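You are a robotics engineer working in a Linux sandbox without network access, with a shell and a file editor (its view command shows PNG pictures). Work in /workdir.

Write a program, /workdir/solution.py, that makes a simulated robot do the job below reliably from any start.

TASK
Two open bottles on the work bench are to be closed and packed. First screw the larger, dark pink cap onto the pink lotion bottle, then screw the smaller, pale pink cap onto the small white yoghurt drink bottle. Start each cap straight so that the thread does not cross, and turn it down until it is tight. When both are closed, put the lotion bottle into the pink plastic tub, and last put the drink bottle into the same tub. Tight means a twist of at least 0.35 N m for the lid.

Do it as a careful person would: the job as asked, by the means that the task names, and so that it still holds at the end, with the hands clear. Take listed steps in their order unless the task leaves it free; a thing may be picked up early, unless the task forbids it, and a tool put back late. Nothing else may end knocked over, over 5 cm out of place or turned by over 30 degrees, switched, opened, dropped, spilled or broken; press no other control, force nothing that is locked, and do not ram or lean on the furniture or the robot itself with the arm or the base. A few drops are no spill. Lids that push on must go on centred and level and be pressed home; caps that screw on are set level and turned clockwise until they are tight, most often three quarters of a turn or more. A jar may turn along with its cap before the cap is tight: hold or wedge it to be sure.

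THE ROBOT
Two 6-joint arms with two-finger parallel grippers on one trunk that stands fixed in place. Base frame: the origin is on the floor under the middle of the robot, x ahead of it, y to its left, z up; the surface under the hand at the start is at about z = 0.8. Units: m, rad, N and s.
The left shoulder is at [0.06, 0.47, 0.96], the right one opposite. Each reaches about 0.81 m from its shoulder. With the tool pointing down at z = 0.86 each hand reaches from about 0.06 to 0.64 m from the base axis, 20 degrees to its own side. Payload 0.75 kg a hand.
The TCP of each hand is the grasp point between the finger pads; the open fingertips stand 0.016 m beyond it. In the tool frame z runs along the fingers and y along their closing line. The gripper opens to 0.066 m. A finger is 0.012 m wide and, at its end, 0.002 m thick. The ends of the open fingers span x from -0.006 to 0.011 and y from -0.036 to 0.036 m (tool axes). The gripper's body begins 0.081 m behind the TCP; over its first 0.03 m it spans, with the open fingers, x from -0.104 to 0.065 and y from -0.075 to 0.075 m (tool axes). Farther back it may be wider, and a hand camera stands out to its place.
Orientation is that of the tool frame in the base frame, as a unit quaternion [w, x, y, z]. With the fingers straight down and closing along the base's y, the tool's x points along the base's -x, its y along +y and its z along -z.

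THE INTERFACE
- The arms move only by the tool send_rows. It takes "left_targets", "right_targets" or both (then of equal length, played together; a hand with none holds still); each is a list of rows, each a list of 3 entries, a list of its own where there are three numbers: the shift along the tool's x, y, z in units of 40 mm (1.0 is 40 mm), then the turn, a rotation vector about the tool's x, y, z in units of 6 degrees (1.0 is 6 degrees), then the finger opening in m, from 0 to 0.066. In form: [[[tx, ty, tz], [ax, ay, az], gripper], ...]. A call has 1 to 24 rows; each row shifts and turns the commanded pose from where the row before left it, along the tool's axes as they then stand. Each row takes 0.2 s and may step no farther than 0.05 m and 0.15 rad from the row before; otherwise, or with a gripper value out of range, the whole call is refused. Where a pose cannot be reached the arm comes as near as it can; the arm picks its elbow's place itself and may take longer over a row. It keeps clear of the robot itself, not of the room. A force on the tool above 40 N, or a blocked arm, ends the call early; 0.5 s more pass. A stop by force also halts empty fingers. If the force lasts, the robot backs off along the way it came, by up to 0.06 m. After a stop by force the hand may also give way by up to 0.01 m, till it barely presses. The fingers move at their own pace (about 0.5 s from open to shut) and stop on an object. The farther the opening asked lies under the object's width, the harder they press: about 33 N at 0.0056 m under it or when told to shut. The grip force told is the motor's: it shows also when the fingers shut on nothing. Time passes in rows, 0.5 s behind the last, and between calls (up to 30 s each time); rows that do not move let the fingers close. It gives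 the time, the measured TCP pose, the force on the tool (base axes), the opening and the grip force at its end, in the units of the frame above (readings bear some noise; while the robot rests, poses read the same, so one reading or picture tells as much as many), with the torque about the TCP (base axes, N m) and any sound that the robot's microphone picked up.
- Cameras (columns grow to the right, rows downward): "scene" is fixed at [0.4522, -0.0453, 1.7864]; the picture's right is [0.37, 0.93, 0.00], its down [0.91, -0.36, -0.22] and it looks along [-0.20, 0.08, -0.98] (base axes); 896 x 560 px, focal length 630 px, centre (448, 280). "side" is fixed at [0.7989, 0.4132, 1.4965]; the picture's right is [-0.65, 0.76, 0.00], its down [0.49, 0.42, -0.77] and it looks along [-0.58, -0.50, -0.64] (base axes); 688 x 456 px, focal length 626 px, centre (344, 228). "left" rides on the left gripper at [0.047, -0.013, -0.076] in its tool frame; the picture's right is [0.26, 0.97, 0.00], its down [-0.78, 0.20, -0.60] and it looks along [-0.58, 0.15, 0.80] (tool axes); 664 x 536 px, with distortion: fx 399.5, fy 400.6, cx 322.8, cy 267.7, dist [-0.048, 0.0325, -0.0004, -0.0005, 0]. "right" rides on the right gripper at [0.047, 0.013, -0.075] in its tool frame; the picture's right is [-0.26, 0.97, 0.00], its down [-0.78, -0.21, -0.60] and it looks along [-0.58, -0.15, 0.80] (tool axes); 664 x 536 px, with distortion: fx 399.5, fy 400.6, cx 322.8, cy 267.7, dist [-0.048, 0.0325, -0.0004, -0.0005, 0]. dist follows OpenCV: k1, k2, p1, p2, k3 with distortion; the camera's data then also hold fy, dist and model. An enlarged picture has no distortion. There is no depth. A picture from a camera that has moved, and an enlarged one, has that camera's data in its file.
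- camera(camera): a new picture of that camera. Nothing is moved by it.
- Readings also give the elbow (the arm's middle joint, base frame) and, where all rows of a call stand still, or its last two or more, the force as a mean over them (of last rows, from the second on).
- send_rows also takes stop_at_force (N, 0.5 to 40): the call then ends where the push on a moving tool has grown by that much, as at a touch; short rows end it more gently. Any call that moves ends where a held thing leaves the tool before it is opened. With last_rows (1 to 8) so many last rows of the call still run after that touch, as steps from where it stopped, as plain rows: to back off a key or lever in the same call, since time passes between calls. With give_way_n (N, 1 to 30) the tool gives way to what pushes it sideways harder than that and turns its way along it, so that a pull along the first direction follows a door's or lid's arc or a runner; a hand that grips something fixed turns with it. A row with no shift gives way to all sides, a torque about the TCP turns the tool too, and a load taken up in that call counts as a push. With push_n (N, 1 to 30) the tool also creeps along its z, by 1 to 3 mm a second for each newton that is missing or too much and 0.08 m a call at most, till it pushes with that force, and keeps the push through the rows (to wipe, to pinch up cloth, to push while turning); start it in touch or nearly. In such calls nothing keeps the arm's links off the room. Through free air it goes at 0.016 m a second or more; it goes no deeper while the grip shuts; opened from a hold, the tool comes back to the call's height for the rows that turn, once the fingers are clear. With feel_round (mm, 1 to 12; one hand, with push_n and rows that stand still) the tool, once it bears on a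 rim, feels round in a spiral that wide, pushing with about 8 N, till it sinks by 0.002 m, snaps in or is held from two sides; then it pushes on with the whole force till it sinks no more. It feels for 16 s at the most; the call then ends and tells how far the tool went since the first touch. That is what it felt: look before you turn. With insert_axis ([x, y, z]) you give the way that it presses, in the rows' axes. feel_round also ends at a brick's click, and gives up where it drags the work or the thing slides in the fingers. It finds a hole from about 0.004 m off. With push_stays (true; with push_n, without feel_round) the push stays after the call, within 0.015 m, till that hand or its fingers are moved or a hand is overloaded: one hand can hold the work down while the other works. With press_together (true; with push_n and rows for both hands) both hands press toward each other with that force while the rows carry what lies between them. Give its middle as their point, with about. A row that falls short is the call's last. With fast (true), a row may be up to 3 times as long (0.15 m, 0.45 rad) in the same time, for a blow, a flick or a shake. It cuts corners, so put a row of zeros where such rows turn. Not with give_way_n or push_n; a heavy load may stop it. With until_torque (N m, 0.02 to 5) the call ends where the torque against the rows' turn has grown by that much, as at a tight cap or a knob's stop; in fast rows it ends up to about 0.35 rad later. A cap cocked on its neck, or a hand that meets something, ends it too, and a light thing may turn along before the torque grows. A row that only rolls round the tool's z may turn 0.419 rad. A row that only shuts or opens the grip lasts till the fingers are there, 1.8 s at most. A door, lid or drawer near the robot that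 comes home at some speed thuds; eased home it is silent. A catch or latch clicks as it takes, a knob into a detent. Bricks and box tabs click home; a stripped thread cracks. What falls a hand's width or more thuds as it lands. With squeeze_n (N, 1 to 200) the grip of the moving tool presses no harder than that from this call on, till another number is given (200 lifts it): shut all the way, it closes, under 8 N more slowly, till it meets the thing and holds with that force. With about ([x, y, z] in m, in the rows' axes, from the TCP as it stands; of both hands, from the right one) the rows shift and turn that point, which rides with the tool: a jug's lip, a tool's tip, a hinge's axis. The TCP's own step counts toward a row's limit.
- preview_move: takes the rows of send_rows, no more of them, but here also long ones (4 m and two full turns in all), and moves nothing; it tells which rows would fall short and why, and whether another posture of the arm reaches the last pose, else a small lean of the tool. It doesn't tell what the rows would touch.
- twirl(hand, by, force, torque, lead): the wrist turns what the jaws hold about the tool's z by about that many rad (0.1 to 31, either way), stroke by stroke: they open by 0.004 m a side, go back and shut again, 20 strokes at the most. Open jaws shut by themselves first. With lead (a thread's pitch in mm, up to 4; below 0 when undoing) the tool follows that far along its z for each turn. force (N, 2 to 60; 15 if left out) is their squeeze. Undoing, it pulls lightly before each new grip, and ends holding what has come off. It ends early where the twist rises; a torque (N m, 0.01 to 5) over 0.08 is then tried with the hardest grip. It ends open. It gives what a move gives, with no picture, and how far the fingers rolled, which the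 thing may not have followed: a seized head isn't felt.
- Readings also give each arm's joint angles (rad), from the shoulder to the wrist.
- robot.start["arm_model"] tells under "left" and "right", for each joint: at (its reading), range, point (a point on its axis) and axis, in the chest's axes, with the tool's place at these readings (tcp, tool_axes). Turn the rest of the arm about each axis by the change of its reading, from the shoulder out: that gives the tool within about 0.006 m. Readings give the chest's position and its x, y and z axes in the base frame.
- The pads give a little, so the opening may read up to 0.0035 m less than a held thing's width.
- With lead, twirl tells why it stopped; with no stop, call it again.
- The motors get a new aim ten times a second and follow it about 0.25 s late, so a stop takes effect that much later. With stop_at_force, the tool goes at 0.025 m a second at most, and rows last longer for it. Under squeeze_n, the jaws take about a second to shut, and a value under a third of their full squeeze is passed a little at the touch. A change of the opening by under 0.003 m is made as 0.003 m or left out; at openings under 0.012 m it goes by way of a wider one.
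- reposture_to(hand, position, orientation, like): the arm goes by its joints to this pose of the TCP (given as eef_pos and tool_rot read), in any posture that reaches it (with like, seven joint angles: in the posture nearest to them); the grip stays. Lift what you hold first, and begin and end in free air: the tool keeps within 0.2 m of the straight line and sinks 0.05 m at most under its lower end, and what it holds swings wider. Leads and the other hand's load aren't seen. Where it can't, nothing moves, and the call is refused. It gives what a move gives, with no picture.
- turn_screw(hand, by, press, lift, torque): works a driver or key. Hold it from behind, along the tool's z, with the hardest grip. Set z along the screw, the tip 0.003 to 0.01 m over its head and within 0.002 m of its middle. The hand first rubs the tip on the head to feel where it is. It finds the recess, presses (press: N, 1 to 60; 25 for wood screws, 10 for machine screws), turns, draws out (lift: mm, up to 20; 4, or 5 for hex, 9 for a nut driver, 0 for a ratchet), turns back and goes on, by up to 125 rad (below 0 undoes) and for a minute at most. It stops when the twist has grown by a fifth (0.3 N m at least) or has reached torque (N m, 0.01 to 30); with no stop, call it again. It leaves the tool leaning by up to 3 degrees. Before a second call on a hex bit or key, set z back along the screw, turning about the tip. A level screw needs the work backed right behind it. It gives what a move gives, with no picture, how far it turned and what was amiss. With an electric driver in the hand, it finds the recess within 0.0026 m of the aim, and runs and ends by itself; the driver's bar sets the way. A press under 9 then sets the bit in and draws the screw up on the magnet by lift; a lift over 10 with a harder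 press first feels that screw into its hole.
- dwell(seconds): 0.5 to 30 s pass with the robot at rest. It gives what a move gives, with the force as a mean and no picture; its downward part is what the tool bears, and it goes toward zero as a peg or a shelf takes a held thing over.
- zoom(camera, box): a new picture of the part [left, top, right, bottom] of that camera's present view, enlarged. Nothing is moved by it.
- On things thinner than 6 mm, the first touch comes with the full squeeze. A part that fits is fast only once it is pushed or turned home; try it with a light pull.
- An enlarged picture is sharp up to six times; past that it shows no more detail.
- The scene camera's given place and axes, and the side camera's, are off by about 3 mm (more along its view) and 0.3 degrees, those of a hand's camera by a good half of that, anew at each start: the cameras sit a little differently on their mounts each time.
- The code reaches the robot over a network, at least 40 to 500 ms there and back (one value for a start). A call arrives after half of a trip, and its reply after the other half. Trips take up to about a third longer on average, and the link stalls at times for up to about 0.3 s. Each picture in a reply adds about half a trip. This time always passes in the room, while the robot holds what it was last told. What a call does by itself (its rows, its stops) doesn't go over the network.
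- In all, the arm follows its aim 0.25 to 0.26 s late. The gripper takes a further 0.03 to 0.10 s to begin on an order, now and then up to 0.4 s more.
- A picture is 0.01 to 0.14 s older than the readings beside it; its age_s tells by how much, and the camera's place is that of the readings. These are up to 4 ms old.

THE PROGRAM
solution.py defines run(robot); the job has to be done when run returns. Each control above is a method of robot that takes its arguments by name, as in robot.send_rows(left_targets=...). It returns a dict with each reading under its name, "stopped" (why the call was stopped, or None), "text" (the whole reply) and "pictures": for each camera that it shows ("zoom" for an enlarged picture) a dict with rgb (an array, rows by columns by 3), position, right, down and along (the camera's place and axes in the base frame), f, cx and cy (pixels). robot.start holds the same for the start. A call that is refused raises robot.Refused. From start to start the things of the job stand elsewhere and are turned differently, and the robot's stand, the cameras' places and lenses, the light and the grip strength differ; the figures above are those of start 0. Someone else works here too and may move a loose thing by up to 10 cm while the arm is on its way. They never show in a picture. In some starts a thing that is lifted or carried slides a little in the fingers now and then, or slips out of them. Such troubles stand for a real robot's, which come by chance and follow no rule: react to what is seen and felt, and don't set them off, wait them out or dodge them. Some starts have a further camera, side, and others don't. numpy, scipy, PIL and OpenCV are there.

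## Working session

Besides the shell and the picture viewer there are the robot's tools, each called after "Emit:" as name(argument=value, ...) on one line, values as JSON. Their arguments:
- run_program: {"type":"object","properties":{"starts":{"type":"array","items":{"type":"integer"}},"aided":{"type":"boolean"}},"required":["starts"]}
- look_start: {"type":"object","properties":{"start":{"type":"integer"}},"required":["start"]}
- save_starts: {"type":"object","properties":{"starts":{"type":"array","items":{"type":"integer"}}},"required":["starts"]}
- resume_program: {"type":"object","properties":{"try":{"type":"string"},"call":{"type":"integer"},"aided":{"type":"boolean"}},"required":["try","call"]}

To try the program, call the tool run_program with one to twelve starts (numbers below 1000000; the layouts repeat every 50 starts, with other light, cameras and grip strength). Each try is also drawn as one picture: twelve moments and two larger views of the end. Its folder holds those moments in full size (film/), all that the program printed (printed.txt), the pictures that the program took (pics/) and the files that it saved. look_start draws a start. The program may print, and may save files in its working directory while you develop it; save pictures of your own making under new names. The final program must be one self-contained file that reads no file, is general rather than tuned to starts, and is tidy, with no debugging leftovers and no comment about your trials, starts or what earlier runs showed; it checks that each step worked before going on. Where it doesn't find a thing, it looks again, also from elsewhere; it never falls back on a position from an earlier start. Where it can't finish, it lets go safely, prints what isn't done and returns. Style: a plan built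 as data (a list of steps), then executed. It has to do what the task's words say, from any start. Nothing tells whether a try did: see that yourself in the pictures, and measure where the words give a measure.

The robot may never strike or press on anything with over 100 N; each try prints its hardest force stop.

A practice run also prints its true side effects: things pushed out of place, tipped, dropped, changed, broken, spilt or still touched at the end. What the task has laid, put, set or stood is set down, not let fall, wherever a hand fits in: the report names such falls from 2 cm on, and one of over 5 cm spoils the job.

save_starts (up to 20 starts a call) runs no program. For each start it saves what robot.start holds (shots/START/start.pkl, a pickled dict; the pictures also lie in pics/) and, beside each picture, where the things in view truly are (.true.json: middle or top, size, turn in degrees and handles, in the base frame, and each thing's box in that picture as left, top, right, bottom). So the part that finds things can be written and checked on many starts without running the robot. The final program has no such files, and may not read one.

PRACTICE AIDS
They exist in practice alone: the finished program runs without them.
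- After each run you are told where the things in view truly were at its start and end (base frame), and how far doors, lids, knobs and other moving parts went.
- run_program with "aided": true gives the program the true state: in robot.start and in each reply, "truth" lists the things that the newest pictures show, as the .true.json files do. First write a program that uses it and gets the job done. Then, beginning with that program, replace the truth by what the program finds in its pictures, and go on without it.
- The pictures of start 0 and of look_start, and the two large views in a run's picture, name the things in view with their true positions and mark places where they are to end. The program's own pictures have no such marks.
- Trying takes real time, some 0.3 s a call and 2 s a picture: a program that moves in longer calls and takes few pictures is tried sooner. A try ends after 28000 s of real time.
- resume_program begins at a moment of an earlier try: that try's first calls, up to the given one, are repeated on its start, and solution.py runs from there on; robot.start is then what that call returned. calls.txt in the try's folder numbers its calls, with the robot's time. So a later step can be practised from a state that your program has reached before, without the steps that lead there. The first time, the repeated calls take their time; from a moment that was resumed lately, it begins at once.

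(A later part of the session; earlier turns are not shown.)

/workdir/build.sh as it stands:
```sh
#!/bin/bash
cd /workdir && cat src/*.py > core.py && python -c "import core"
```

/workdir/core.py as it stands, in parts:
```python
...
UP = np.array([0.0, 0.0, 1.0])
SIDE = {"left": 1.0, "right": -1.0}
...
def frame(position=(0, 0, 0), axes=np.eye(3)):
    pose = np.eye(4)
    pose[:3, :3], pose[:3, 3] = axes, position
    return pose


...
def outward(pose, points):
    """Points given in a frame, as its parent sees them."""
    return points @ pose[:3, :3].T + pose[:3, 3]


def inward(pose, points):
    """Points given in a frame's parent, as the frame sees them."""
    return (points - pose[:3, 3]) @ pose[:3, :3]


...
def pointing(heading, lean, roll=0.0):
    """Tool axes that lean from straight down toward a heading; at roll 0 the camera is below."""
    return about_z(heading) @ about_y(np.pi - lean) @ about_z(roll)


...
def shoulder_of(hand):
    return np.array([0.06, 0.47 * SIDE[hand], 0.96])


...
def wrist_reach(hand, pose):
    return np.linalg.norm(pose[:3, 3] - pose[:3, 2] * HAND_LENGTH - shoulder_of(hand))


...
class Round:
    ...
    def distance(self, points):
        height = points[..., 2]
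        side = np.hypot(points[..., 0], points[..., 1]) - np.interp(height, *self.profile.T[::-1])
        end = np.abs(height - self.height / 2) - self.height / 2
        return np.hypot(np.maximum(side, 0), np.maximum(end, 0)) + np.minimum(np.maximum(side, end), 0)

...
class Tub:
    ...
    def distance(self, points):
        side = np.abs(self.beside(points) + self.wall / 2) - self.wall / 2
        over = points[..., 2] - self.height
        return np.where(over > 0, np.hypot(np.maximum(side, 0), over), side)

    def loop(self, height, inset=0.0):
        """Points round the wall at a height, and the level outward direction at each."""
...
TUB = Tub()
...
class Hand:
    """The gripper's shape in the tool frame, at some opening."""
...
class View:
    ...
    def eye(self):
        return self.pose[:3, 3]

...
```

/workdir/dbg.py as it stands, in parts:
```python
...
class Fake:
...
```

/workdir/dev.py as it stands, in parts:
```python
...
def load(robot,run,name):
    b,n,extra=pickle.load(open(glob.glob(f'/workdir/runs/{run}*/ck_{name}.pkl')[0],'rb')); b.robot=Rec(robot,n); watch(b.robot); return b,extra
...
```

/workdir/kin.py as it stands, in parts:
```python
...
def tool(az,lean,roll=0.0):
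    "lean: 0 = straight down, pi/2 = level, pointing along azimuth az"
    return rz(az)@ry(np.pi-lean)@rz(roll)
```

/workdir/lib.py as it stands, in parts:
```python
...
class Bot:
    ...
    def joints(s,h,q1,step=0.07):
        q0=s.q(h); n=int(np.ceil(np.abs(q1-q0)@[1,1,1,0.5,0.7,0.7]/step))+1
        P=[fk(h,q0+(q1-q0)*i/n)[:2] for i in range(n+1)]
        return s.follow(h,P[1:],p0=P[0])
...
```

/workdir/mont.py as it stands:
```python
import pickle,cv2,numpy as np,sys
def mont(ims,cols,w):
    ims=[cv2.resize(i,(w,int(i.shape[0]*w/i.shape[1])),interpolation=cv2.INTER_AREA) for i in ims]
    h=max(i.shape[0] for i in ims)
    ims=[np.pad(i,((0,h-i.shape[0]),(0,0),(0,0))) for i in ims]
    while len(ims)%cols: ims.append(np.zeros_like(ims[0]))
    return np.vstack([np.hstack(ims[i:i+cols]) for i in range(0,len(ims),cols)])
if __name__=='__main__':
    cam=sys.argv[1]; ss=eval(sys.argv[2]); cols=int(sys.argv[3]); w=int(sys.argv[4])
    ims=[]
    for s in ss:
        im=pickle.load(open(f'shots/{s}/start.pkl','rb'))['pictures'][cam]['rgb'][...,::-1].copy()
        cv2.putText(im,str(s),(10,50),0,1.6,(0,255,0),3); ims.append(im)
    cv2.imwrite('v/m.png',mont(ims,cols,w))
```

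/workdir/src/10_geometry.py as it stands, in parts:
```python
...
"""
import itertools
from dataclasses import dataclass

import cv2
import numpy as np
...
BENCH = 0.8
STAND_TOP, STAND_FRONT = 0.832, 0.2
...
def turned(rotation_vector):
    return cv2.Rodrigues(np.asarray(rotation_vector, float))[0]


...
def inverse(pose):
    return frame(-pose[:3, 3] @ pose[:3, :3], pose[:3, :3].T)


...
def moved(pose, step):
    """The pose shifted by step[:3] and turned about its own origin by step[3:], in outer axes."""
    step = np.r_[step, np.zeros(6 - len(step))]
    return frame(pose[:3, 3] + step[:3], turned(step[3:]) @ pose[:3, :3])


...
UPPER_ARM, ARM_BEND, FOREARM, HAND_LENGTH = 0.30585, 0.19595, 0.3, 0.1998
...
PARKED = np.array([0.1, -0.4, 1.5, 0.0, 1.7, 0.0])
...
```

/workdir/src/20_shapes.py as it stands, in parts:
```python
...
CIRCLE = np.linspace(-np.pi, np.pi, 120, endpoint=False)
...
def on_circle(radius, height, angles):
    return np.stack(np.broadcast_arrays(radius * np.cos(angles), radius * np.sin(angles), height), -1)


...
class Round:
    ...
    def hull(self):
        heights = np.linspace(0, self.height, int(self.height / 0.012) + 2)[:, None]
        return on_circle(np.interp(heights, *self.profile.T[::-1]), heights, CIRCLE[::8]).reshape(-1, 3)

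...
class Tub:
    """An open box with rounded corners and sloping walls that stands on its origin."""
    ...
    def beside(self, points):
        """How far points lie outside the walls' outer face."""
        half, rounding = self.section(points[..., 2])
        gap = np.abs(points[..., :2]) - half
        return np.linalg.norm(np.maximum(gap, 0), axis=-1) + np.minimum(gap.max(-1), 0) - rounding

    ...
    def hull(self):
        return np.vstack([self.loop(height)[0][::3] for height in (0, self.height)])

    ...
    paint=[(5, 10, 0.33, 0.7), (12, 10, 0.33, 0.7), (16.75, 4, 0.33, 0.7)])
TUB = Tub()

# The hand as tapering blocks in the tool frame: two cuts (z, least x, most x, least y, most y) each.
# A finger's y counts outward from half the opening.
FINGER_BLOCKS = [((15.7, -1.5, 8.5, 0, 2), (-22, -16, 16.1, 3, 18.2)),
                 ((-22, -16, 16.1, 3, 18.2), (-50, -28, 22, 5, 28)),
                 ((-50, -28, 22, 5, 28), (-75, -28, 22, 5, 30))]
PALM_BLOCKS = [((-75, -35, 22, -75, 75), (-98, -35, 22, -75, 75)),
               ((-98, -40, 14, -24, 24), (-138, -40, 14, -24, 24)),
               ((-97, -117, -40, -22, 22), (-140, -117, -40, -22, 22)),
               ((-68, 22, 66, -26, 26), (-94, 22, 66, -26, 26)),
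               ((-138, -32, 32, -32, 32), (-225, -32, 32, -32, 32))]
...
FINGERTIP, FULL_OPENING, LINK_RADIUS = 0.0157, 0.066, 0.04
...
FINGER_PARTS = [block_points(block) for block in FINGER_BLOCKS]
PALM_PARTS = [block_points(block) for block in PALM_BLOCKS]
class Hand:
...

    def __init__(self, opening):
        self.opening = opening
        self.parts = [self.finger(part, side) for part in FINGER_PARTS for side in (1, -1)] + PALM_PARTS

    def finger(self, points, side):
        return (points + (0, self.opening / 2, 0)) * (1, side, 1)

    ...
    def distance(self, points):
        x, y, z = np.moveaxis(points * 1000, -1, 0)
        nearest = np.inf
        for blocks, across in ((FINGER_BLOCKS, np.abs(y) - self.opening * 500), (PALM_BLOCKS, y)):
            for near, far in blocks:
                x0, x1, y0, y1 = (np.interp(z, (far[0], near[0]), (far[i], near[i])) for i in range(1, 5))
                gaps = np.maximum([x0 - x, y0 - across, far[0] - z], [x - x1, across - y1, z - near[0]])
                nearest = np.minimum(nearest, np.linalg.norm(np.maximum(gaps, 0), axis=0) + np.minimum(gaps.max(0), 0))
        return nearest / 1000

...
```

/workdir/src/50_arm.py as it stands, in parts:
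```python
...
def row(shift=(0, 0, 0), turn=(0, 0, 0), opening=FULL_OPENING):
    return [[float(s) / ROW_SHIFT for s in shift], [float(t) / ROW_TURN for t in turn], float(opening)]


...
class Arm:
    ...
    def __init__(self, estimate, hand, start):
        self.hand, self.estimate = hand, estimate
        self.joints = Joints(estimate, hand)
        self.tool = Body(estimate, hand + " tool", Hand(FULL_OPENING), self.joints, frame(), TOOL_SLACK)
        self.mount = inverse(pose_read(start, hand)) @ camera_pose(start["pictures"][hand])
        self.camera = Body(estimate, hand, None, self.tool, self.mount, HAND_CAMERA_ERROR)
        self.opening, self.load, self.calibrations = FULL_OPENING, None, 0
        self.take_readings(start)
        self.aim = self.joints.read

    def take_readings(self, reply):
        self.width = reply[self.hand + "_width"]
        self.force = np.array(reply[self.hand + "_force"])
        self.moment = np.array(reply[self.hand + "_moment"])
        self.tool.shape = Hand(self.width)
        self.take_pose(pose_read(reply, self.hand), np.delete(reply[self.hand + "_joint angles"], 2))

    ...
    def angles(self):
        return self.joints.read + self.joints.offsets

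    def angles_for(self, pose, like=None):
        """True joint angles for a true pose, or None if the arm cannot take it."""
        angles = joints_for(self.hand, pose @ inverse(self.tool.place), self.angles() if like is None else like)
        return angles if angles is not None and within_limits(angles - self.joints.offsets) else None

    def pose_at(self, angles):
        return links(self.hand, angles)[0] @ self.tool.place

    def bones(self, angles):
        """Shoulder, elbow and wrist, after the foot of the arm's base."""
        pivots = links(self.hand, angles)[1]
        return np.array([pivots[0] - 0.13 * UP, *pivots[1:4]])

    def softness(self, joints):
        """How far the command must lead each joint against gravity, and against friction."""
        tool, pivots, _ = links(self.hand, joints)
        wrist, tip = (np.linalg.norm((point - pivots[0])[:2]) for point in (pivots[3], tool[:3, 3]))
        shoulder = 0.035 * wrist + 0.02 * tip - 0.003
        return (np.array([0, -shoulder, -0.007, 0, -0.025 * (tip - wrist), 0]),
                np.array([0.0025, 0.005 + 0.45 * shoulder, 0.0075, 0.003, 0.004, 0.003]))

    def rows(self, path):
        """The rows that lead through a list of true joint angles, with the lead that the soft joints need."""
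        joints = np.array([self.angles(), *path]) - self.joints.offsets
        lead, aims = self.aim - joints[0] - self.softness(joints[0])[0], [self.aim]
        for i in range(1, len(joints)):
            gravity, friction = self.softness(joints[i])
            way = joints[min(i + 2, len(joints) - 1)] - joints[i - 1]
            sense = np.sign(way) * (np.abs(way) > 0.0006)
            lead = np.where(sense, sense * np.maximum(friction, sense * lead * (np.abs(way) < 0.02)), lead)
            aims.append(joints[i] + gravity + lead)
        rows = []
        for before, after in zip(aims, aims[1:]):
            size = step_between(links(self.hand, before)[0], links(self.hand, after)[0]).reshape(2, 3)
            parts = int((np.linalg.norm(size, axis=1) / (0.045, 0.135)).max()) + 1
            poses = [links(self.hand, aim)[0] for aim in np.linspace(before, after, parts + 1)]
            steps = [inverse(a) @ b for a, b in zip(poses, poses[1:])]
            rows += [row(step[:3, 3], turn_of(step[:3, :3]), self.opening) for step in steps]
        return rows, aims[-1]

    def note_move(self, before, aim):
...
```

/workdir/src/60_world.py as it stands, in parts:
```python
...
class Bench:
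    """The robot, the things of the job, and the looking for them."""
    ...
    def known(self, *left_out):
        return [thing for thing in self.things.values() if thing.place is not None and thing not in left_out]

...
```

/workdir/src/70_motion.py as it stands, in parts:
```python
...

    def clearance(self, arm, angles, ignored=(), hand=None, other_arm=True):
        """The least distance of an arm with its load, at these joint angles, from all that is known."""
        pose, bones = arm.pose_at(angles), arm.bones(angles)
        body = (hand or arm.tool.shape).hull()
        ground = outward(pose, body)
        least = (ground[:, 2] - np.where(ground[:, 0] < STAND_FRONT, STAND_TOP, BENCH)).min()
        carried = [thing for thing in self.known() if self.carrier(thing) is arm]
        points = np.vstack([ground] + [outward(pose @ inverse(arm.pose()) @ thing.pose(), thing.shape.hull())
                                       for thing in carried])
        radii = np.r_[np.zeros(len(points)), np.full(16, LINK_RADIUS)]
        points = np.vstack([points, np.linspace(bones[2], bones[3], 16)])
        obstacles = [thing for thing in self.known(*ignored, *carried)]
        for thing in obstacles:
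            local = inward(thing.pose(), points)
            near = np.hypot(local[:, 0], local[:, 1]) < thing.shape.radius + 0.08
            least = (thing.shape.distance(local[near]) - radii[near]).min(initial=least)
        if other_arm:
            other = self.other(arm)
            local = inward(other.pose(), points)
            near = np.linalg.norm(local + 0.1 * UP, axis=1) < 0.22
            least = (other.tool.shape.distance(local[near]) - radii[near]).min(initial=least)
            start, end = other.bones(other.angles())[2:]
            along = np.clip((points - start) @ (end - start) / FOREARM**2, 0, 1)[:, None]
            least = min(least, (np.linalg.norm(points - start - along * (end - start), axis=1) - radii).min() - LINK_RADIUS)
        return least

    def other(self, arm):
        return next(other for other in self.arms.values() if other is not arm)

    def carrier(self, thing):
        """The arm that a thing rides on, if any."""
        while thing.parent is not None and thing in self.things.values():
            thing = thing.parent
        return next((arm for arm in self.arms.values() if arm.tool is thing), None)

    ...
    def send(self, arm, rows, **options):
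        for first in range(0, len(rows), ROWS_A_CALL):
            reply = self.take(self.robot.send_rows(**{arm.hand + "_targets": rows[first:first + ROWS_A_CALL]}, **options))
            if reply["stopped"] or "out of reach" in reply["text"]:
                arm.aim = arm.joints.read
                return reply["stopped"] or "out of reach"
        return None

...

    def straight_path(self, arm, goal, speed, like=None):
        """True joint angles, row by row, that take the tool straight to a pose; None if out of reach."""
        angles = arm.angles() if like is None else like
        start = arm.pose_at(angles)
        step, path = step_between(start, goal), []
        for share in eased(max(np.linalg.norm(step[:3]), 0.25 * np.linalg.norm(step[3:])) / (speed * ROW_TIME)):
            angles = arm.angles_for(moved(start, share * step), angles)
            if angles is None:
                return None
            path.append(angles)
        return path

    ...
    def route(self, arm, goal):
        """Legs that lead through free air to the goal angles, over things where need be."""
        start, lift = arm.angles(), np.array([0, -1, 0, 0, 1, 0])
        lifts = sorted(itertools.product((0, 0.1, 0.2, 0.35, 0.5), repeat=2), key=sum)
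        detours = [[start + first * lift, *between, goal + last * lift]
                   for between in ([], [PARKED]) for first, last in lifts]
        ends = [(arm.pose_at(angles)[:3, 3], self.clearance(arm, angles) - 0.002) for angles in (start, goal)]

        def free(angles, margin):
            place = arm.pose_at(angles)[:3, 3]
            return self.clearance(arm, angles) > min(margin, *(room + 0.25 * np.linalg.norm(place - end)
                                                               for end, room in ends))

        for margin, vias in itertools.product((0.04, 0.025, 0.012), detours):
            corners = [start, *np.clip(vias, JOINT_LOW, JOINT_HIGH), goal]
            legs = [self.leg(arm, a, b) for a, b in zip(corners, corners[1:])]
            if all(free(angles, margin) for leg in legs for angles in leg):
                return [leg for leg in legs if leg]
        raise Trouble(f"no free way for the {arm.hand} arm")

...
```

View /workdir/v/m.png

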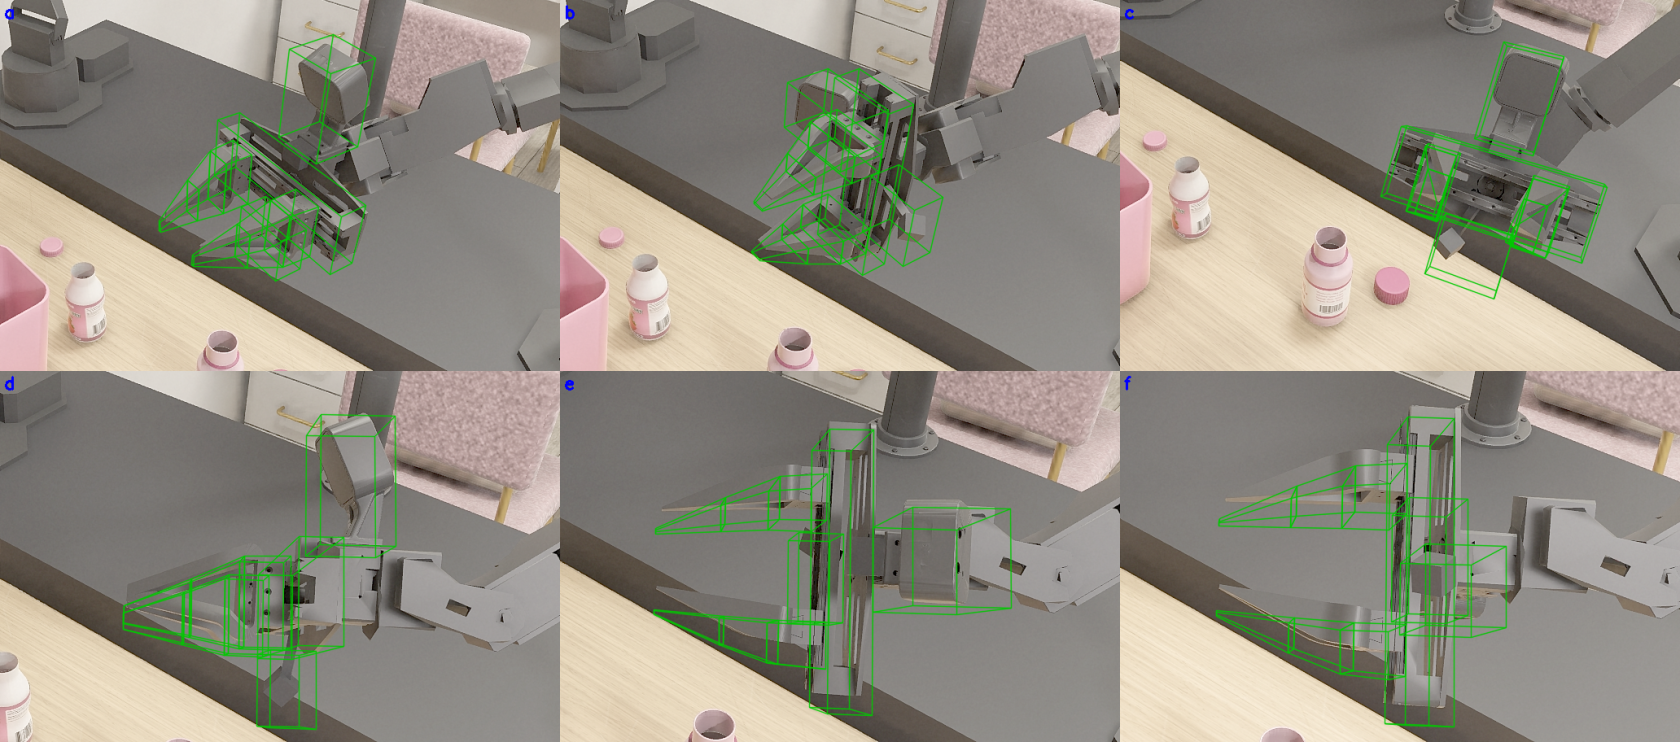

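```bash
cd /workdir && cat > p1.py <<'E'
from dbg import *
import time,itertools,sys
L=pickle.load(open('layouts.pkl','rb'))
PAD=np.array([0.003,0,0.011]); RIM=TUB.loop(TUB.height,0.0015)[0]
def best(tub,spot,h,r,betas):
    out=[]; H=Hand(2*r+0.006); rim=outward(tub,RIM)
    for hand in SIDE:
        if np.linalg.norm(spot-shoulder_of(hand))>0.06+min(np.linalg.norm(spot-shoulder_of(x)) for x in SIDE): continue
        az=np.arctan2(*(spot-shoulder_of(hand))[1::-1])
        for dh,roll,beta in itertools.product(np.arange(-0.8,0.81,0.2),(0,np.pi),betas):
          for drop in np.arange(0,0.05,0.004):
            axis=-pointing(az+dh,beta)[:,2]; pad=spot+UP*(0.004+drop+0.021*abs(np.sin(beta)))+axis*h
            for lean in np.radians(np.arange(0,65,2)):
                ax=pointing(az+dh,lean,roll); lo=frame(pad-ax@PAD,ax)
                if wrist_reach(hand,lo)<0.598: break
            else: break
            if H.distance(inward(lo,rim)).min()>0.003:
                out.append((drop+abs(beta)*0.001,np.degrees(lean),hand,dh,roll,np.degrees(beta))); break
    return min(out,default=(1,0,'-',0,0,0))
for s in eval(sys.argv[1]):
    tub=L[s]['tub']; txt=f'{s}'
    for betas in ((0,),(-0.17,0,0.21)):
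        S=[np.array([x,y,0]) for x in (-0.045,-0.028,-0.012,0.012,0.028,0.045) for y in (-0.009,0.009)]
        A=[best(tub,outward(tub,p),0.113,0.019,betas) for p in S]; B=[best(tub,outward(tub,p),0.101,0.0168,betas) for p in S]
        i,j=min(((i,j) for i in range(len(S)) for j in range(len(S)) if np.linalg.norm(S[i]-S[j])>0.055),key=lambda ij:A[ij[0]][0]**2+B[ij[1]][0]**2)
        txt+=' || '+' | '.join(f'{m[0]*1e3:3.0f} ({p[0]*1e3:3.0f},{p[1]*1e3:2.0f}) l{m[1]:.0f} {m[2][0]} {m[3]:4.1f} r{m[4]:.0f} b{m[5]:3.0f}' for m,p in((A[i],S[i]),(B[j],S[j])))
    print(txt,flush=True)
E
python p1.py 2,5,15,21,6 > a.txt & python p1.py 22,23,30,31,42 > b.txt; wait; cat a.txt b.txt
```

```text
2 ||  16 (-28, 9) l46 l  0.2 r0 b  0 |  28 ( 28, 9) l44 r -0.0 r0 b  0 ||  16 (-28, 9) l46 l  0.2 r0 b  0 |   0 ( 28,-9) l60 l  0.6 r3 b 12
5 ||  12 (-28,-9) l56 r -0.4 r0 b  0 |  16 ( 28,-9) l36 r -0.2 r0 b  0 ||   4 ( 28,-9) l36 r -0.2 r0 b  0 |   0 (-28,-9) l62 l -0.6 r3 b 12
15 ||  16 ( 28,-9) l42 l -0.2 r0 b  0 |  20 (-28,-9) l44 r -0.4 r0 b  0 ||  16 (-45,-9) l44 r  0.2 r0 b-10 |   0 ( 12, 9) l56 l  0.8 r3 b 12
21 ||  24 ( 28, 9) l46 r -0.0 r3 b  0 |  16 (-28, 9) l34 r -0.2 r0 b  0 ||   0 (-45,-9) l60 l  0.8 r3 b 12 |   0 ( 28, 9) l64 l -0.6 r3 b 12
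6 ||   8 ( 28, 9) l38 l  0.2 r0 b  0 |   0 (-28, 9) l32 l  0.6 r0 b  0 ||   0 (-45,-9) l26 l -0.2 r0 b-10 |   0 ( 12,-9) l54 r -0.8 r3 b 12
22 ||   4 ( 28,-9) l36 r -0.0 r0 b  0 |  20 (-28,-9) l54 r -0.2 r0 b  0 ||   4 ( 45,-9) l38 r -0.2 r0 b-10 |  16 (-12,-9) l56 r -0.2 r0 b-10
23 ||  28 (-45,-9) l62 r -0.4 r0 b  0 |  16 ( 28,-9) l34 r -0.0 r0 b  0 ||   8 ( 45,-9) l36 r -0.0 r0 b-10 |   0 (-12, 9) l58 r  0.8 r3 b 12
30 ||  28 ( 28,-9) l50 l -0.2 r3 b  0 |  20 (-28,-9) l36 l -0.0 r0 b  0 ||   8 (-45,-9) l38 l  0.2 r0 b-10 |   0 ( 12,-9) l64 r  0.6 r3 b 12
31 ||  20 (-28,-9) l52 r  0.4 r0 b  0 |  16 ( 28,-9) l38 r  0.4 r0 b  0 ||   4 ( 28,-9) l38 r  0.4 r0 b  0 |   0 (-28, 9) l60 r  0.8 r3 b 12
42 ||   8 (-28,-9) l56 r -0.6 r0 b  0 |  12 ( 28,-9) l34 r -0.4 r0 b  0 ||   0 ( 28,-9) l38 r  0.6 r0 b  0 |   0 (-28, 9) l56 r  0.8 r3 b 12
```

```bash
cd /workdir && python - <<'E'
import re
p='src/20_shapes.py'; s=open(p).read()
s=s.replace('''# A finger's y counts outward from half the opening.
''','''# A finger's y counts outward from half the opening. The right hand is the left one's mirror image.
''')
s=s.replace('''((-50, -28, 22, 5, 28), (-75, -28, 22, 5, 30))]
PALM_BLOCKS = [((-75, -35, 22, -75, 75), (-98, -35, 22, -75, 75)),''','''((-50, -28, 22, 5, 28), (-80, -28, 22, 5, 28))]
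PALM_BLOCKS = [((-80, -32, 22, -75, 75), (-98, -32, 22, -75, 75)),''')
s=s.replace('''((-68, 22, 66, -26, 26), (-94, 22, 66, -26, 26)),''','''((-72, 36, 65, -26, -2), (-95, 22, 65, -26, 0)),''')
s=s.replace('''    def __init__(self, opening):
        self.opening = opening
        self.parts = [self.finger(part, side) for part in FINGER_PARTS for side in (1, -1)] + PALM_PARTS
''','''    def __init__(self, hand, opening):
        self.mirror, self.opening = np.array([1, SIDE[hand], 1]), opening
        self.parts = ([self.finger(part, side) for part in FINGER_PARTS for side in (1, -1)]
                      + [part * self.mirror for part in PALM_PARTS])
''')
s=s.replace("x, y, z = np.moveaxis(points * 1000, -1, 0)","x, y, z = np.moveaxis(points * self.mirror * 1000, -1, 0)")
open(p,'w').write(s)
p='src/50_arm.py'; s=open(p).read()
s=s.replace("Hand(FULL_OPENING)","Hand(hand, FULL_OPENING)").replace("Hand(self.width)","Hand(self.hand, self.width)")
open(p,'w').write(s)
E
./build.sh; cat > p2.py <<'E'
from dbg import *
for name,tcp,waist,w,cw in (('test',0.107,0.066,0.048,0.048),('test',0.112,0.066,0.048,0.036),('lot',0.118,0.066,0.048,0.05),('drink',0.107,0.062,0.045,0.046),('drink',0.111,0.062,0.045,0.046)):
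  for lean,deep in ((80,0.005),(83,0.005),(83,0.008),(86,0.005)):
    ax=pointing(1.1,np.radians(lean)); Hp=frame(UP*waist-ax[:,2]*deep,ax); H=Hand('right',w)
    c=[H.distance(inward(Hp,outward(frame(UP*tcp,pointing(1.1+np.pi-r,0)),Hand('left',cw).hull()))).min()*1e3 for r in np.arange(0,6.28,0.26)]
    print(name,tcp,lean,deep,'bench %.0f'%(outward(Hp,H.hull())[:,2].min()*1e3),np.array(c).round().astype(int))
E
python p2.py
```

```text
test 0.107 80 0.005 bench 15 [-1 -2  5 10  0  0  5  3  4 11 10 10 13 10 10 11  5  2  5  0 -1  7  6 -2 -2]
test 0.107 83 0.005 bench 11 [ 6  6 10 12  6  6 12  9 11 12 12 11 14 11 11 12 12  9 11  7  6 12 11  6  6]
test 0.107 83 0.008 bench 11 [ 6  6 10 13  9  9 15 12 14 13 12 12 15 13 12 13 15 12 14 10  9 13 12  6  6]
test 0.107 86 0.005 bench 7 [13 12 13 13 12 13 18 16 15 13 13 12 15 13 13 13 15 16 18 13 12 13 13 12 12]
test 0.112 80 0.005 bench 15 [ 4  3  9 10  0  1  5  3  4 18 18 17 15 11 11 16  5  3  5  1  0  7 10  3  3]
test 0.112 83 0.005 bench 11 [11 10 15 15  6  6 12  9 11 20 19 19 19 18 18 20 12  9 12  7  6 12 16 11 11]
test 0.112 83 0.008 bench 11 [11 10 15 17  9  9 15 12 14 21 20 20 21 20 20 21 15 12 15 10  9 15 16 11 11]
test 0.112 86 0.005 bench 7 [17 17 20 20 13 13 18 16 18 21 21 20 21 20 20 21 18 16 18 13 13 18 21 17 17]
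lot 0.118 80 0.005 bench 15 [ 9  9 15 10 -1 -1  5  2  4 18 18 18 15 11 11 16  5  2  5  0 -1  7 16  9  9]
lot 0.118 83 0.005 bench 11 [17 16 20 15  7  7 12 10 11 20 19 20 22 18 18 20 12  9 12  8  7 12 20 16 17]
lot 0.118 83 0.008 bench 11 [17 16 20 17 10 10 15 12 14 21 20 21 25 21 20 20 15 12 15 10  9 15 21 16 17]
lot 0.118 86 0.005 bench 7 [23 23 22 21 15 15 20 18 19 21 21 21 25 22 21 21 20 17 20 16 15 20 22 23 23]
drink 0.107 80 0.005 bench 11 [ 3  2  8 10  1  1  5  2  4 13 13 13 15 11 11 13  5  2  5  1  0  7  9  2  2]
drink 0.107 83 0.005 bench 7 [10  9 14 15  6  7 12  9 11 15 14 15 18 15 14 15 12  9 12  7  6 12 15 10 10]
drink 0.107 83 0.008 bench 7 [10  9 14 16  9 10 15 12 14 16 15 16 19 16 15 16 15 12 15 10  9 15 15 10 10]
drink 0.107 86 0.005 bench 3 [16 16 17 16 13 13 18 16 17 16 15 16 19 17 15 16 17 15 18 13 12 16 17 16 16]
drink 0.111 80 0.005 bench 11 [ 6  6 12 10  0  0  6  3  5 16 16 16 16 11 11 16  5  3  5  1  0  7 13  6  6]
drink 0.111 83 0.005 bench 7 [14 13 17 14  6  6 12  9 11 18 17 18 21 18 17 18 12  9 11  7  6 12 18 14 14]
drink 0.111 83 0.008 bench 7 [14 13 17 17  9  9 15 12 14 19 18 19 22 20 18 19 15 12 14 10  9 14 19 14 14]
drink 0.111 86 0.005 bench 3 [20 20 20 19 14 14 19 16 18 19 19 19 23 20 18 19 19 16 19 14 13 18 20 20 20]
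```

```bash
cd /workdir && python - <<'E'
p='src/60_world.py'; s=open(p).read()
a=s.index("    def clearance(self"); b=s.index("    def other(self")
s=s[:a]+'''    def clearance(self, arm, angles, ignored=(), hand=None):
        """The least distance of an arm with its load, at these joint angles, from the stand and the things."""
        hand, pose = hand or arm.tool.shape, arm.pose_at(angles)
        points, radii = self.bulk(arm, angles, hand)
        least = np.hypot(np.maximum(points[:, 0] - STAND_FRONT, 0), np.maximum(points[:, 2] - radii - STAND_TOP, 0)).min()
        for thing in self.known(*ignored, *self.riding(arm)):
            local = inward(thing.pose(), points)
            near = np.hypot(local[:, 0], local[:, 1]) < thing.shape.radius + 0.08
            least = (thing.shape.distance(local[near]) - radii[near]).min(initial=least)
            if thing.shape is TUB and least < 0.02:
                least = min(least, hand.distance(inward(pose, outward(thing.pose(), TUB_RIM))).min())
        return least

    def freedom(self, arm, angles):
        """The same, but also from the bench and the other arm."""
        points, radii = self.bulk(arm, angles, arm.tool.shape)
        other = self.other(arm)
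        local = inward(other.pose(), points)
        near = np.linalg.norm(local + 0.1 * UP, axis=1) < 0.22
        start, end = other.bones(other.angles())[2:]
        along = np.clip((points - start) @ (end - start) / FOREARM**2, 0, 1)[:, None]
        return min((other.tool.shape.distance(local[near]) - radii[near]).min(initial=self.clearance(arm, angles)),
                   (np.linalg.norm(points - start - along * (end - start), axis=1) - radii).min() - LINK_RADIUS,
                   (points[:, 2] - radii).min() - BENCH)

    def bulk(self, arm, angles, hand):
        """Points of the hand, its load and the forearm, and the radius round each."""
        pose = arm.pose_at(angles)
        points = np.vstack([outward(pose, hand.hull())]
                           + [outward(pose @ inverse(arm.pose()) @ thing.pose(), thing.shape.hull())
                              for thing in self.riding(arm)])
        return (np.vstack([points, np.linspace(*arm.bones(angles)[2:], 16)]),
                np.r_[np.zeros(len(points)), np.full(16, LINK_RADIUS)])

    def riding(self, arm):
        return [thing for thing in self.known() if self.carrier(thing) is arm]

'''+s[b:]
open(p,'w').write(s)
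p='src/70_motion.py'; s=open(p).read()
s=s.replace("self.clearance(arm, angles)","self.freedom(arm, angles)")
s=s.replace('''    def straight_path(self''','''    def roll(self, arm, angle, pace, **options):
        """Turn the hand about its own axis, clockwise as seen from behind, by `pace` a row."""
        count = int(abs(angle) / pace) + 1
        arm.aim = arm.aim - SIDE[arm.hand] * angle * np.eye(6)[5]
        return self.send(arm, [row(turn=(0, 0, angle / count), opening=arm.opening)] * count, **options)

    def rest(self, arm, sinking=0.0):
        """Take back the command's lead, so that the soft joints do not creep on, or only downward."""
        gravity, friction = arm.softness(arm.joints.read)
        aim = arm.joints.read + gravity + sinking * friction * np.eye(6)[1]
        rows, arm.aim = arm.rows_through([arm.aim, aim]), aim
        return self.send(arm, rows)

    def straight_path(self''')
open(p,'w').write(s)
p='src/50_arm.py'; s=open(p).read()
s=s.replace('''            aims.append(joints[i] + gravity + lead)
        rows = []
''','''            aims.append(joints[i] + gravity + lead)
        return self.rows_through(aims), aims[-1]

    def rows_through(self, aims):
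        rows = []
''').replace("        return rows, aims[-1]\n","        return rows\n")
open(p,'w').write(s)
p='src/20_shapes.py'; s=open(p).read()
s=s.replace("TUB = Tub()\n","TUB = Tub()\nTUB_RIM = TUB.loop(TUB.height, TUB.wall)[0]\n")
open(p,'w').write(s)
p='src/10_geometry.py'; s=open(p).read()
s=s.replace("import itertools\nfrom dataclasses import dataclass\n","import itertools\nfrom contextlib import contextmanager\nfrom dataclasses import dataclass\n")
open(p,'w').write(s)
E
cat > src/80_plan.py <<'E'
# ---------------------------------------------------------------- where the hands can work

@dataclass(frozen=True)
class Closure:
    """A bottle with its cap, and the hand that turns the cap. Heights count from the bottle's foot."""
    bottle: str
    cap: str
    capper: str
    waist: float        # where the other hand holds the bottle
    home: float         # the cap's lower edge when it is screwed home
    fingers: float      # the fingertips' height while they turn the cap
    spare: float        # the fingertips' height over the bench as they take the cap

    @property
    def holder(self):
        return "right" if self.capper == "left" else "left"


LOTION_CLOSURE = Closure("lotion bottle", "large cap", "left", waist=0.066, home=0.1, fingers=0.103, spare=0.005)
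DRINK_CLOSURE = Closure("drink bottle", "small cap", "right", waist=0.063, home=0.095, fingers=0.092, spare=0.0015)
CLOSURES = (LOTION_CLOSURE, DRINK_CLOSURE)

FULL_REACH = 0.597
ROOM = 0.008
PAD = np.array([0.003, 0.0, 0.011])
HOLDING_LEAN, HOLDING_PAD = np.radians(83), np.array([0.0, 0.0, 0.007])
HOLDING_APPROACH = ((0.058, 0.035), (0.045, 0.0), (0.0, 0.0))
WORK_SPOTS = [np.array([x, y, BENCH]) for x in np.arange(0.27, 0.46, 0.02) for y in np.arange(-0.22, 0.21, 0.02)]
TUB_SPOTS = [np.array([x, y, TUB.floor]) for y in (0, -0.007, 0.007) for x in (-0.03, 0.03, -0.042, 0.042, -0.016, 0.016)]


@contextmanager
def supposing(thing, place):
    """Let a thing stand elsewhere for a thought's length."""
    before, thing.parent, thing.place = (thing.parent, thing.place), None, place
    try:
        yield
    finally:
        thing.parent, thing.place = before


def bearing(hand, pose):
    x, y, _ = pose[:3, 3] - shoulder_of(hand)
    return np.arctan2(y, x)


def grip_on(pose, height, axes, pad):
    """The tool's pose that puts a point of the hand at a height on the axis of a thing."""
    axes = turned(np.cross(UP, pose[:3, 2])) @ axes
    return frame(outward(pose, UP * height) - axes @ pad, axes)


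def backed(pose, back, up=0.0):
    return moved(pose, UP * up - pose[:3, 2] * back)


def cap_grip(arm, pose, height, roll, off_axis=0.0):
    """Fingers straight down, with their tips at a height on a thing."""
    return grip_on(pose, height, pointing(bearing(arm.hand, pose), 0, roll), np.array([off_axis, 0, FINGERTIP]))


def side_grip(pose, height, heading):
    return grip_on(pose, height, pointing(heading, HOLDING_LEAN), HOLDING_PAD)


def top_of(bench, closure):
    """Where a bottle is carried: the height and the width of its cap, or else of its neck."""
    bottle, cap = bench.things[closure.bottle], bench.things[closure.cap]
    if cap.parent is bottle:
        return closure.home + 0.63 * cap.shape.height, 2 * cap.shape.radius
    return bottle.shape.height - 0.004, 2 * bottle.shape.profile[-1, 0]


def top_grip(bench, closure, pose, heading, lean):
    return grip_on(pose, top_of(bench, closure)[0], pointing(heading, lean), PAD)


def parts_of(bench, closure):
    """The bottle, and its cap if that is on it."""
    bottle, cap = bench.things[closure.bottle], bench.things[closure.cap]
    return [bottle, cap] if cap.parent is bottle else [bottle]


def room_at(bench, arm, poses, opening, ignored):
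    """The least clearance at some poses; below zero if the arm cannot take one of them well."""
    postures = [arm.angles_for(pose, PARKED) if wrist_reach(arm.hand, pose) < FULL_REACH else None for pose in poses]
    if any(angles is None or abs(angles[4] - arm.joints.offsets[4]) < 0.2 for angles in postures):
        return -1.0
    hand = Hand(arm.hand, opening)
    return min(bench.clearance(arm, angles, ignored, hand) for angles in postures)


def roomiest(choices, room_of, ample=0.02):
    """The first choice with ample room, or else the roomiest that has enough, or else None."""
    best, most = None, ROOM
    for choice in choices:
        room = room_of(choice)
        if room > most:
            best, most = choice, room
        if room > ample:
            break
    return best


def fanned(step, widest):
    """Angles to both sides, the smallest first."""
    return [0.0] + [sign * angle for angle in np.arange(step, widest + step / 2, step) for sign in (1, -1)]


def taking_roll(bench, closure):
    """The hand's roll for taking the cap off the bench."""
    arm, cap = bench.arms[closure.capper], bench.things[closure.cap]
    return roomiest(fanned(0.2, 2.6), lambda roll: room_at(
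        bench, arm, [cap_grip(arm, cap.pose(), closure.spare + up, roll) for up in (0, 0.03, 0.06)],
        2 * cap.shape.radius + 0.018, [cap]))


def holding_heading(bench, closure):
    """The heading from which the other hand comes to hold the bottle."""
    arm, pose = bench.arms[closure.holder], bench.things[closure.bottle].pose()
    return roomiest([bearing(arm.hand, pose) + angle for angle in fanned(0.15, 0.9)], lambda heading: room_at(
        bench, arm, [backed(side_grip(pose, closure.waist, heading), *way) for way in HOLDING_APPROACH],
        FULL_OPENING, parts_of(bench, closure)))


def workable(bench, closure):
    """Whether both hands have the room and the reach to close the bottle where it stands."""
    arm, bottle, cap = bench.arms[closure.capper], bench.things[closure.bottle], bench.things[closure.cap]
    poses = [cap_grip(arm, bottle.pose(), bottle.shape.height + 0.045, 0.0)]
    poses += [cap_grip(arm, bottle.pose(), closure.fingers, roll) for roll in np.linspace(-2.4, 2.4, 7)]
    with supposing(cap, None):
        if room_at(bench, arm, poses, 0.052, [bottle]) < ROOM or holding_heading(bench, closure) is None:
            return False
    return cap.parent is not None or taking_roll(bench, closure) is not None


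def lifting_heading(bench, closure, arm, lean):
    """The heading from which a leaning hand takes the bottle by its top."""
    pose, opening = bench.things[closure.bottle].pose(), top_of(bench, closure)[1] + 0.018
    return roomiest([bearing(arm.hand, pose) + angle for angle in fanned(0.25, 1.0)], lambda heading: room_at(
        bench, arm, [backed(top_grip(bench, closure, pose, heading, lean), *way) for way in ((0, 0), (0, 0.02), (0.05, 0.02))],
        opening, parts_of(bench, closure)))


@dataclass
class Shift:
    """How a bottle is carried just over the bench to another spot."""
    closure: Closure
    arm: Arm
    lean: float
    heading: float
    spot: np.ndarray


def way_to(bench, closure, spot):
    """A shift of a bottle straight to a spot, or None if there is no room for one."""
    bottle = bench.things[closure.bottle]
    parts, start = parts_of(bench, closure), bottle.pose()[:3, 3]
    places = [frame(point) for point in np.linspace(start, spot, int(np.linalg.norm(spot - start) / 0.02) + 2)]
    hull = np.vstack([outward(place, bottle.shape.hull()) for place in places[1:]])
    if any(thing.shape.distance(inward(thing.pose(), hull)).min() < 1.5 * ROOM for thing in bench.known(*parts)):
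        return None
    for lean, arm in itertools.product(np.radians((15, 25, 35, 45)), bench.arms.values()):
        heading = lifting_heading(bench, closure, arm, lean)
        if heading is not None and room_at(bench, arm, [backed(top_grip(bench, closure, place, heading, lean), 0, 0.008)
                                                        for place in places], 0.05, parts) > ROOM:
            return Shift(closure, arm, lean, heading, spot)
    return None


def helpful_shift(bench, closures, suits):
    """The shortest shift of one of these bottles after which the bench suits, or None."""
    for closure in closures:
        bottle = bench.things[closure.bottle]
        for spot in sorted(WORK_SPOTS, key=lambda spot: np.linalg.norm(spot - bottle.pose()[:3, 3])):
            with supposing(bottle, frame(spot)):
                if not suits():
                    continue
                safely = all(with_offset(bottle, spot + offset, suits) for offset in on_circle(0.008, 0, CIRCLE[::40]))
            shift = safely and way_to(bench, closure, spot)
            if shift:
                return shift
    return None


def with_offset(bottle, spot, suits):
    with supposing(bottle, frame(spot)):
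        return suits()


@dataclass
class Stowing:
    """How a bottle goes into the tub: to which spot in it, and how high over the floor it is let go."""
    arm: Arm
    spot: np.ndarray
    heading: float
    lean: float
    gap: float
    cost: float


def stowing_at(bench, closure, arm, spot, least_lean=0.0):
    """The gentlest way for an arm to stand a bottle on a spot in the tub, or None."""
    place = frame(outward(bench.things["tub"].pose(), spot))
    opening, best = top_of(bench, closure)[1] + 0.007, None
    for angle in fanned(0.2, 0.8):
        heading, gap = bearing(arm.hand, place) + angle, 0.0
        while gap < (0.04 if best is None else best.cost):
            grips = ((top_grip(bench, closure, moved(place, UP * gap), heading, lean), lean)
                     for lean in np.arange(least_lean, 1.1, 0.035))
            grip, lean = next((pair for pair in grips if wrist_reach(arm.hand, pair[0]) < FULL_REACH), (None, None))
            room = -1.0 if grip is None else room_at(bench, arm, [grip], opening, parts_of(bench, closure))
            if room > 0.003:
                cost = gap + max(0.01 - room, 0) + 0.001 * abs(angle) + 0.1 * abs(spot[1])
                if best is None or cost < best.cost:
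                    best = Stowing(arm, spot, heading, lean, gap, cost)
            if room > 0.003 or room == -1.0:
                break
            gap += max(0.003, 0.003 - room)
        if best and best.cost < 0.002:
            break
    return best


def stowings(bench, closure, arms, least_lean=0.0):
    """Ways to the free spots in the tub, the gentlest first."""
    tub = bench.things["tub"]
    taken = [inward(tub.pose(), thing.pose()[:3, 3]) for thing in bench.known(tub, *parts_of(bench, closure))]
    ways = [stowing_at(bench, closure, arm, spot, least_lean) for spot in TUB_SPOTS for arm in arms
            if all(np.linalg.norm((spot - other)[:2]) > 0.057 for other in taken)]
    return sorted(filter(None, ways), key=lambda way: way.cost)
E
./build.sh; cat > p3.py <<'E'
from dbg import *
import time,sys
L=pickle.load(open('layouts.pkl','rb'))
L[6]['small cap']=frame((0.35,-0.15,0.8)); L[19]['large cap']=frame((0.3,0.13,0.8))
st,tr=start(0); b=Bench(Fake(st))
for a in b.arms.values(): a.joints.offsets*=0; a.tool.place=frame(); a.joints.read=PARKED
def setup(s,rng=None):
    for n,t in b.things.items(): t.parent=None; t.place=L[s][n].copy()
    if rng is not None:
        while True:
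            t=list(b.things.values())[1+rng.integers(4)]; a=rng.uniform(0,6.28); p=moved(t.place,[0.1*np.cos(a),0.1*np.sin(a),0])
            if p[0,3]>0.25 and all(o.shape.distance(inward(o.pose(),outward(p,t.shape.hull()))).min()>0.02 and (o.shape is not TUB or TUB.beside(inward(o.pose(),p[:3,3]))>0) for o in b.known(t)): t.place=p; return t.name
def sim(s,rng=None):
    txt=f'{s} {setup(s,rng) or ""}: '; t0=time.time()
    for c in CLOSURES:
        bot,cap=b.things[c.bottle],b.things[c.cap]
        if not workable(b,c):
            sh=helpful_shift(b,[c]+[o for o in CLOSURES if o is not c],lambda:workable(b,c))
            if sh is None: txt+=f'{c.bottle[:3]} FAIL '; 
            else:
                m=b.things[sh.closure.bottle]; txt+=f'[{c.bottle[:3]}: move {m.name[:3]} {np.linalg.norm(m.place[:3,3]-sh.spot)*1e3:.0f} {sh.arm.hand[0]}{np.degrees(sh.lean):.0f}] '; m.place=frame(sh.spot)
        cap.parent,cap.place=bot,frame(UP*c.home)
    txt+=f' {time.time()-t0:.1f}s'
    if rng is None and len(sys.argv)>2:
      t0=time.time()
      for c in CLOSURES:
        w=stowings(b,c,b.arms.values())
        if not w: txt+=' nostow'; break
        w=w[0]; txt+=f' | {w.arm.hand[0]} {w.spot[:2]*1e3} l{np.degrees(w.lean):.0f} gap {w.gap*1e3:.0f} cost {w.cost*1e3:.0f} pick {lifting_heading(b,c,w.arm,w.lean) is not None}'
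        b.things[c.bottle].place=frame(outward(b.things['tub'].pose(),w.spot))
      txt+=f' {time.time()-t0:.1f}s'
    return txt
if __name__=='__main__':
  for s in eval(sys.argv[1]): print(sim(s),flush=True)
E
python p3.py 'range(25)' > a.txt & python p3.py 'range(25,50)' > b.txt; wait; cat a.txt b.txt
```

```text
Traceback (most recent call last):
  File "<stdin>", line 2, in <module>
ValueError: substring not found
Traceback (most recent call last):
  File "<string>", line 1, in <module>
    import core
  File "/workdir/core.py", line 1149, in <module>
    @contextmanager
     ^^^^^^^^^^^^^^
NameError: name 'contextmanager' is not defined
Traceback (most recent call last):
  File "/workdir/p3.py", line 1, in <module>
    from dbg import *
  File "/workdir/dbg.py", line 2, in <module>
    from core import *
  File "/workdir/core.py", line 1149, in <module>
    @contextmanager
     ^^^^^^^^^^^^^^
NameError: name 'contextmanager' is not defined
Traceback (most recent call last):
  File "/workdir/p3.py", line 1, in <module>
    from dbg import *
  File "/workdir/dbg.py", line 2, in <module>
    from core import *
  File "/workdir/core.py", line 1149, in <module>
    @contextmanager
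     ^^^^^^^^^^^^^^
NameError: name 'contextmanager' is not defined
```

```bash
cd /workdir && python - <<'E'
p='src/70_motion.py'; s=open(p).read()
a=s.index("    def clearance(self"); b=s.index("    def other(self")
tail=s[b:].replace("self.clearance(arm, angles)","self.freedom(arm, angles)")
s=s[:a]+'''    def clearance(self, arm, angles, ignored=(), hand=None):
        """The least distance of an arm with its load, at these joint angles, from the stand and the things."""
        hand, pose = hand or arm.tool.shape, arm.pose_at(angles)
        points, radii = self.bulk(arm, angles, hand)
        least = np.hypot(np.maximum(points[:, 0] - STAND_FRONT, 0), np.maximum(points[:, 2] - radii - STAND_TOP, 0)).min()
        for thing in self.known(*ignored, *self.riding(arm)):
            local = inward(thing.pose(), points)
            near = np.hypot(local[:, 0], local[:, 1]) < thing.shape.radius + 0.08
            least = (thing.shape.distance(local[near]) - radii[near]).min(initial=least)
            if thing.shape is TUB and least < 0.02:
                least = min(least, hand.distance(inward(pose, outward(thing.pose(), TUB_RIM))).min())
        return least

    def freedom(self, arm, angles):
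        """The same, but also from the bench and the other arm."""
        points, radii = self.bulk(arm, angles, arm.tool.shape)
        other = self.other(arm)
        local = inward(other.pose(), points)
        near = np.linalg.norm(local + 0.1 * UP, axis=1) < 0.22
        start, end = other.bones(other.angles())[2:]
        along = np.clip((points - start) @ (end - start) / FOREARM**2, 0, 1)[:, None]
        return min((other.tool.shape.distance(local[near]) - radii[near]).min(initial=self.clearance(arm, angles)),
                   (np.linalg.norm(points - start - along * (end - start), axis=1) - radii).min() - LINK_RADIUS,
                   (points[:, 2] - radii).min() - BENCH)

    def bulk(self, arm, angles, hand):
        """Points of the hand, its load and the forearm, and the radius round each."""
        pose = arm.pose_at(angles)
        points = np.vstack([outward(pose, hand.hull())]
                           + [outward(pose @ inverse(arm.pose()) @ thing.pose(), thing.shape.hull())
                              for thing in self.riding(arm)])
        return (np.vstack([points, np.linspace(*arm.bones(angles)[2:], 16)]),
                np.r_[np.zeros(len(points)), np.full(16, LINK_RADIUS)])

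    def riding(self, arm):
        return [thing for thing in self.known() if self.carrier(thing) is arm]

'''+tail
s=s.replace('''    def straight_path(self''','''    def roll(self, arm, angle, pace, **options):
        """Turn the hand about its own axis, clockwise as seen from behind, by `pace` a row."""
        count = int(abs(angle) / pace) + 1
        arm.aim = arm.aim - SIDE[arm.hand] * angle * np.eye(6)[5]
        return self.send(arm, [row(turn=(0, 0, angle / count), opening=arm.opening)] * count, **options)

    def rest(self, arm, sinking=0.0):
        """Take back the command's lead, so that the soft joints do not creep on, or only downward."""
        gravity, friction = arm.softness(arm.joints.read)
        aim = arm.joints.read + gravity + sinking * friction * np.eye(6)[1]
        rows, arm.aim = arm.rows_through([arm.aim, aim]), aim
        return self.send(arm, rows)

    def straight_path(self''')
open(p,'w').write(s)
p='src/50_arm.py'; s=open(p).read()
s=s.replace("        return rows, aims[-1]\n","        return rows\n").replace('''            aims.append(joints[i] + gravity + lead)
        rows = []
''','''            aims.append(joints[i] + gravity + lead)
        return self.rows_through(aims), aims[-1]

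    def rows_through(self, aims):
        rows = []
''')
open(p,'w').write(s)
p='src/20_shapes.py'; s=open(p).read()
s=s.replace("TUB = Tub()\n","TUB = Tub()\nTUB_RIM = TUB.loop(TUB.height, TUB.wall)[0]\n")
open(p,'w').write(s)
p='src/10_geometry.py'; s=open(p).read()
s=s.replace("import itertools\nfrom dataclasses import dataclass\n","import itertools\nfrom contextlib import contextmanager\nfrom dataclasses import dataclass\n")
open(p,'w').write(s)
E
./build.sh; export OMP_NUM_THREADS=1; python p3.py 'range(25)' > a.txt & python p3.py 'range(25,50)' > b.txt; wait; paste a.txt b.txt | column -t -s $'\t'
```

```text
bash: column: command not found
```

```bash
cd /workdir && cat a.txt b.txt
```

```text
0 :  0.1s
1 : [lot: move lot 79 r15] [dri: move dri 19 r15]  0.2s
2 :  0.0s
3 : [lot: move lot 38 l15]  0.8s
4 :  0.1s
5 : [lot: move lot 52 l15]  0.2s
6 : [dri: move dri 134 l15]  0.2s
7 :  0.1s
8 : [dri: move dri 119 l25]  0.6s
9 : [lot: move lot 21 l15]  0.3s
10 : [dri: move dri 21 l15]  0.2s
11 : [lot: move lot 23 l15] [dri: move dri 37 l15]  0.5s
12 : [lot: move lot 83 l15]  1.6s
13 : [lot: move lot 30 l15]  0.3s
14 :  0.0s
15 :  0.1s
16 :  0.1s
17 : [lot: move lot 27 l15]  0.3s
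18 :  0.1s
19 : [lot: move lot 49 l15]  0.1s
20 :  0.1s
21 :  0.0s
22 : [lot: move lot 67 l15]  0.2s
23 :  0.0s
24 :  0.0s
25 : [lot: move lot 47 l15]  0.2s
26 :  0.0s
27 : [lot: move lot 66 l15]  0.3s
28 : [lot: move lot 43 l15]  0.2s
29 :  0.1s
30 :  0.1s
31 : [lot: move lot 97 l15] [dri: move dri 15 l15]  1.0s
32 : [lot: move lot 40 l15] [dri: move dri 49 r15]  0.9s
33 :  0.1s
34 :  0.0s
35 :  0.1s
36 : [lot: move lot 60 l15]  1.1s
37 : [dri: move dri 39 r15]  0.1s
38 :  0.0s
39 : [lot: move lot 52 l15]  0.3s
40 : [lot: move lot 48 l15]  0.8s
41 :  0.0s
42 : [lot: move lot 99 r15]  0.2s
43 : [dri: move dri 40 r15]  0.1s
44 :  0.0s
45 :  0.0s
46 :  0.1s
47 : lot FAIL [dri: move dri 60 l15]  12.4s
48 : [dri: move dri 25 r15]  0.2s
49 :  0.0s
```

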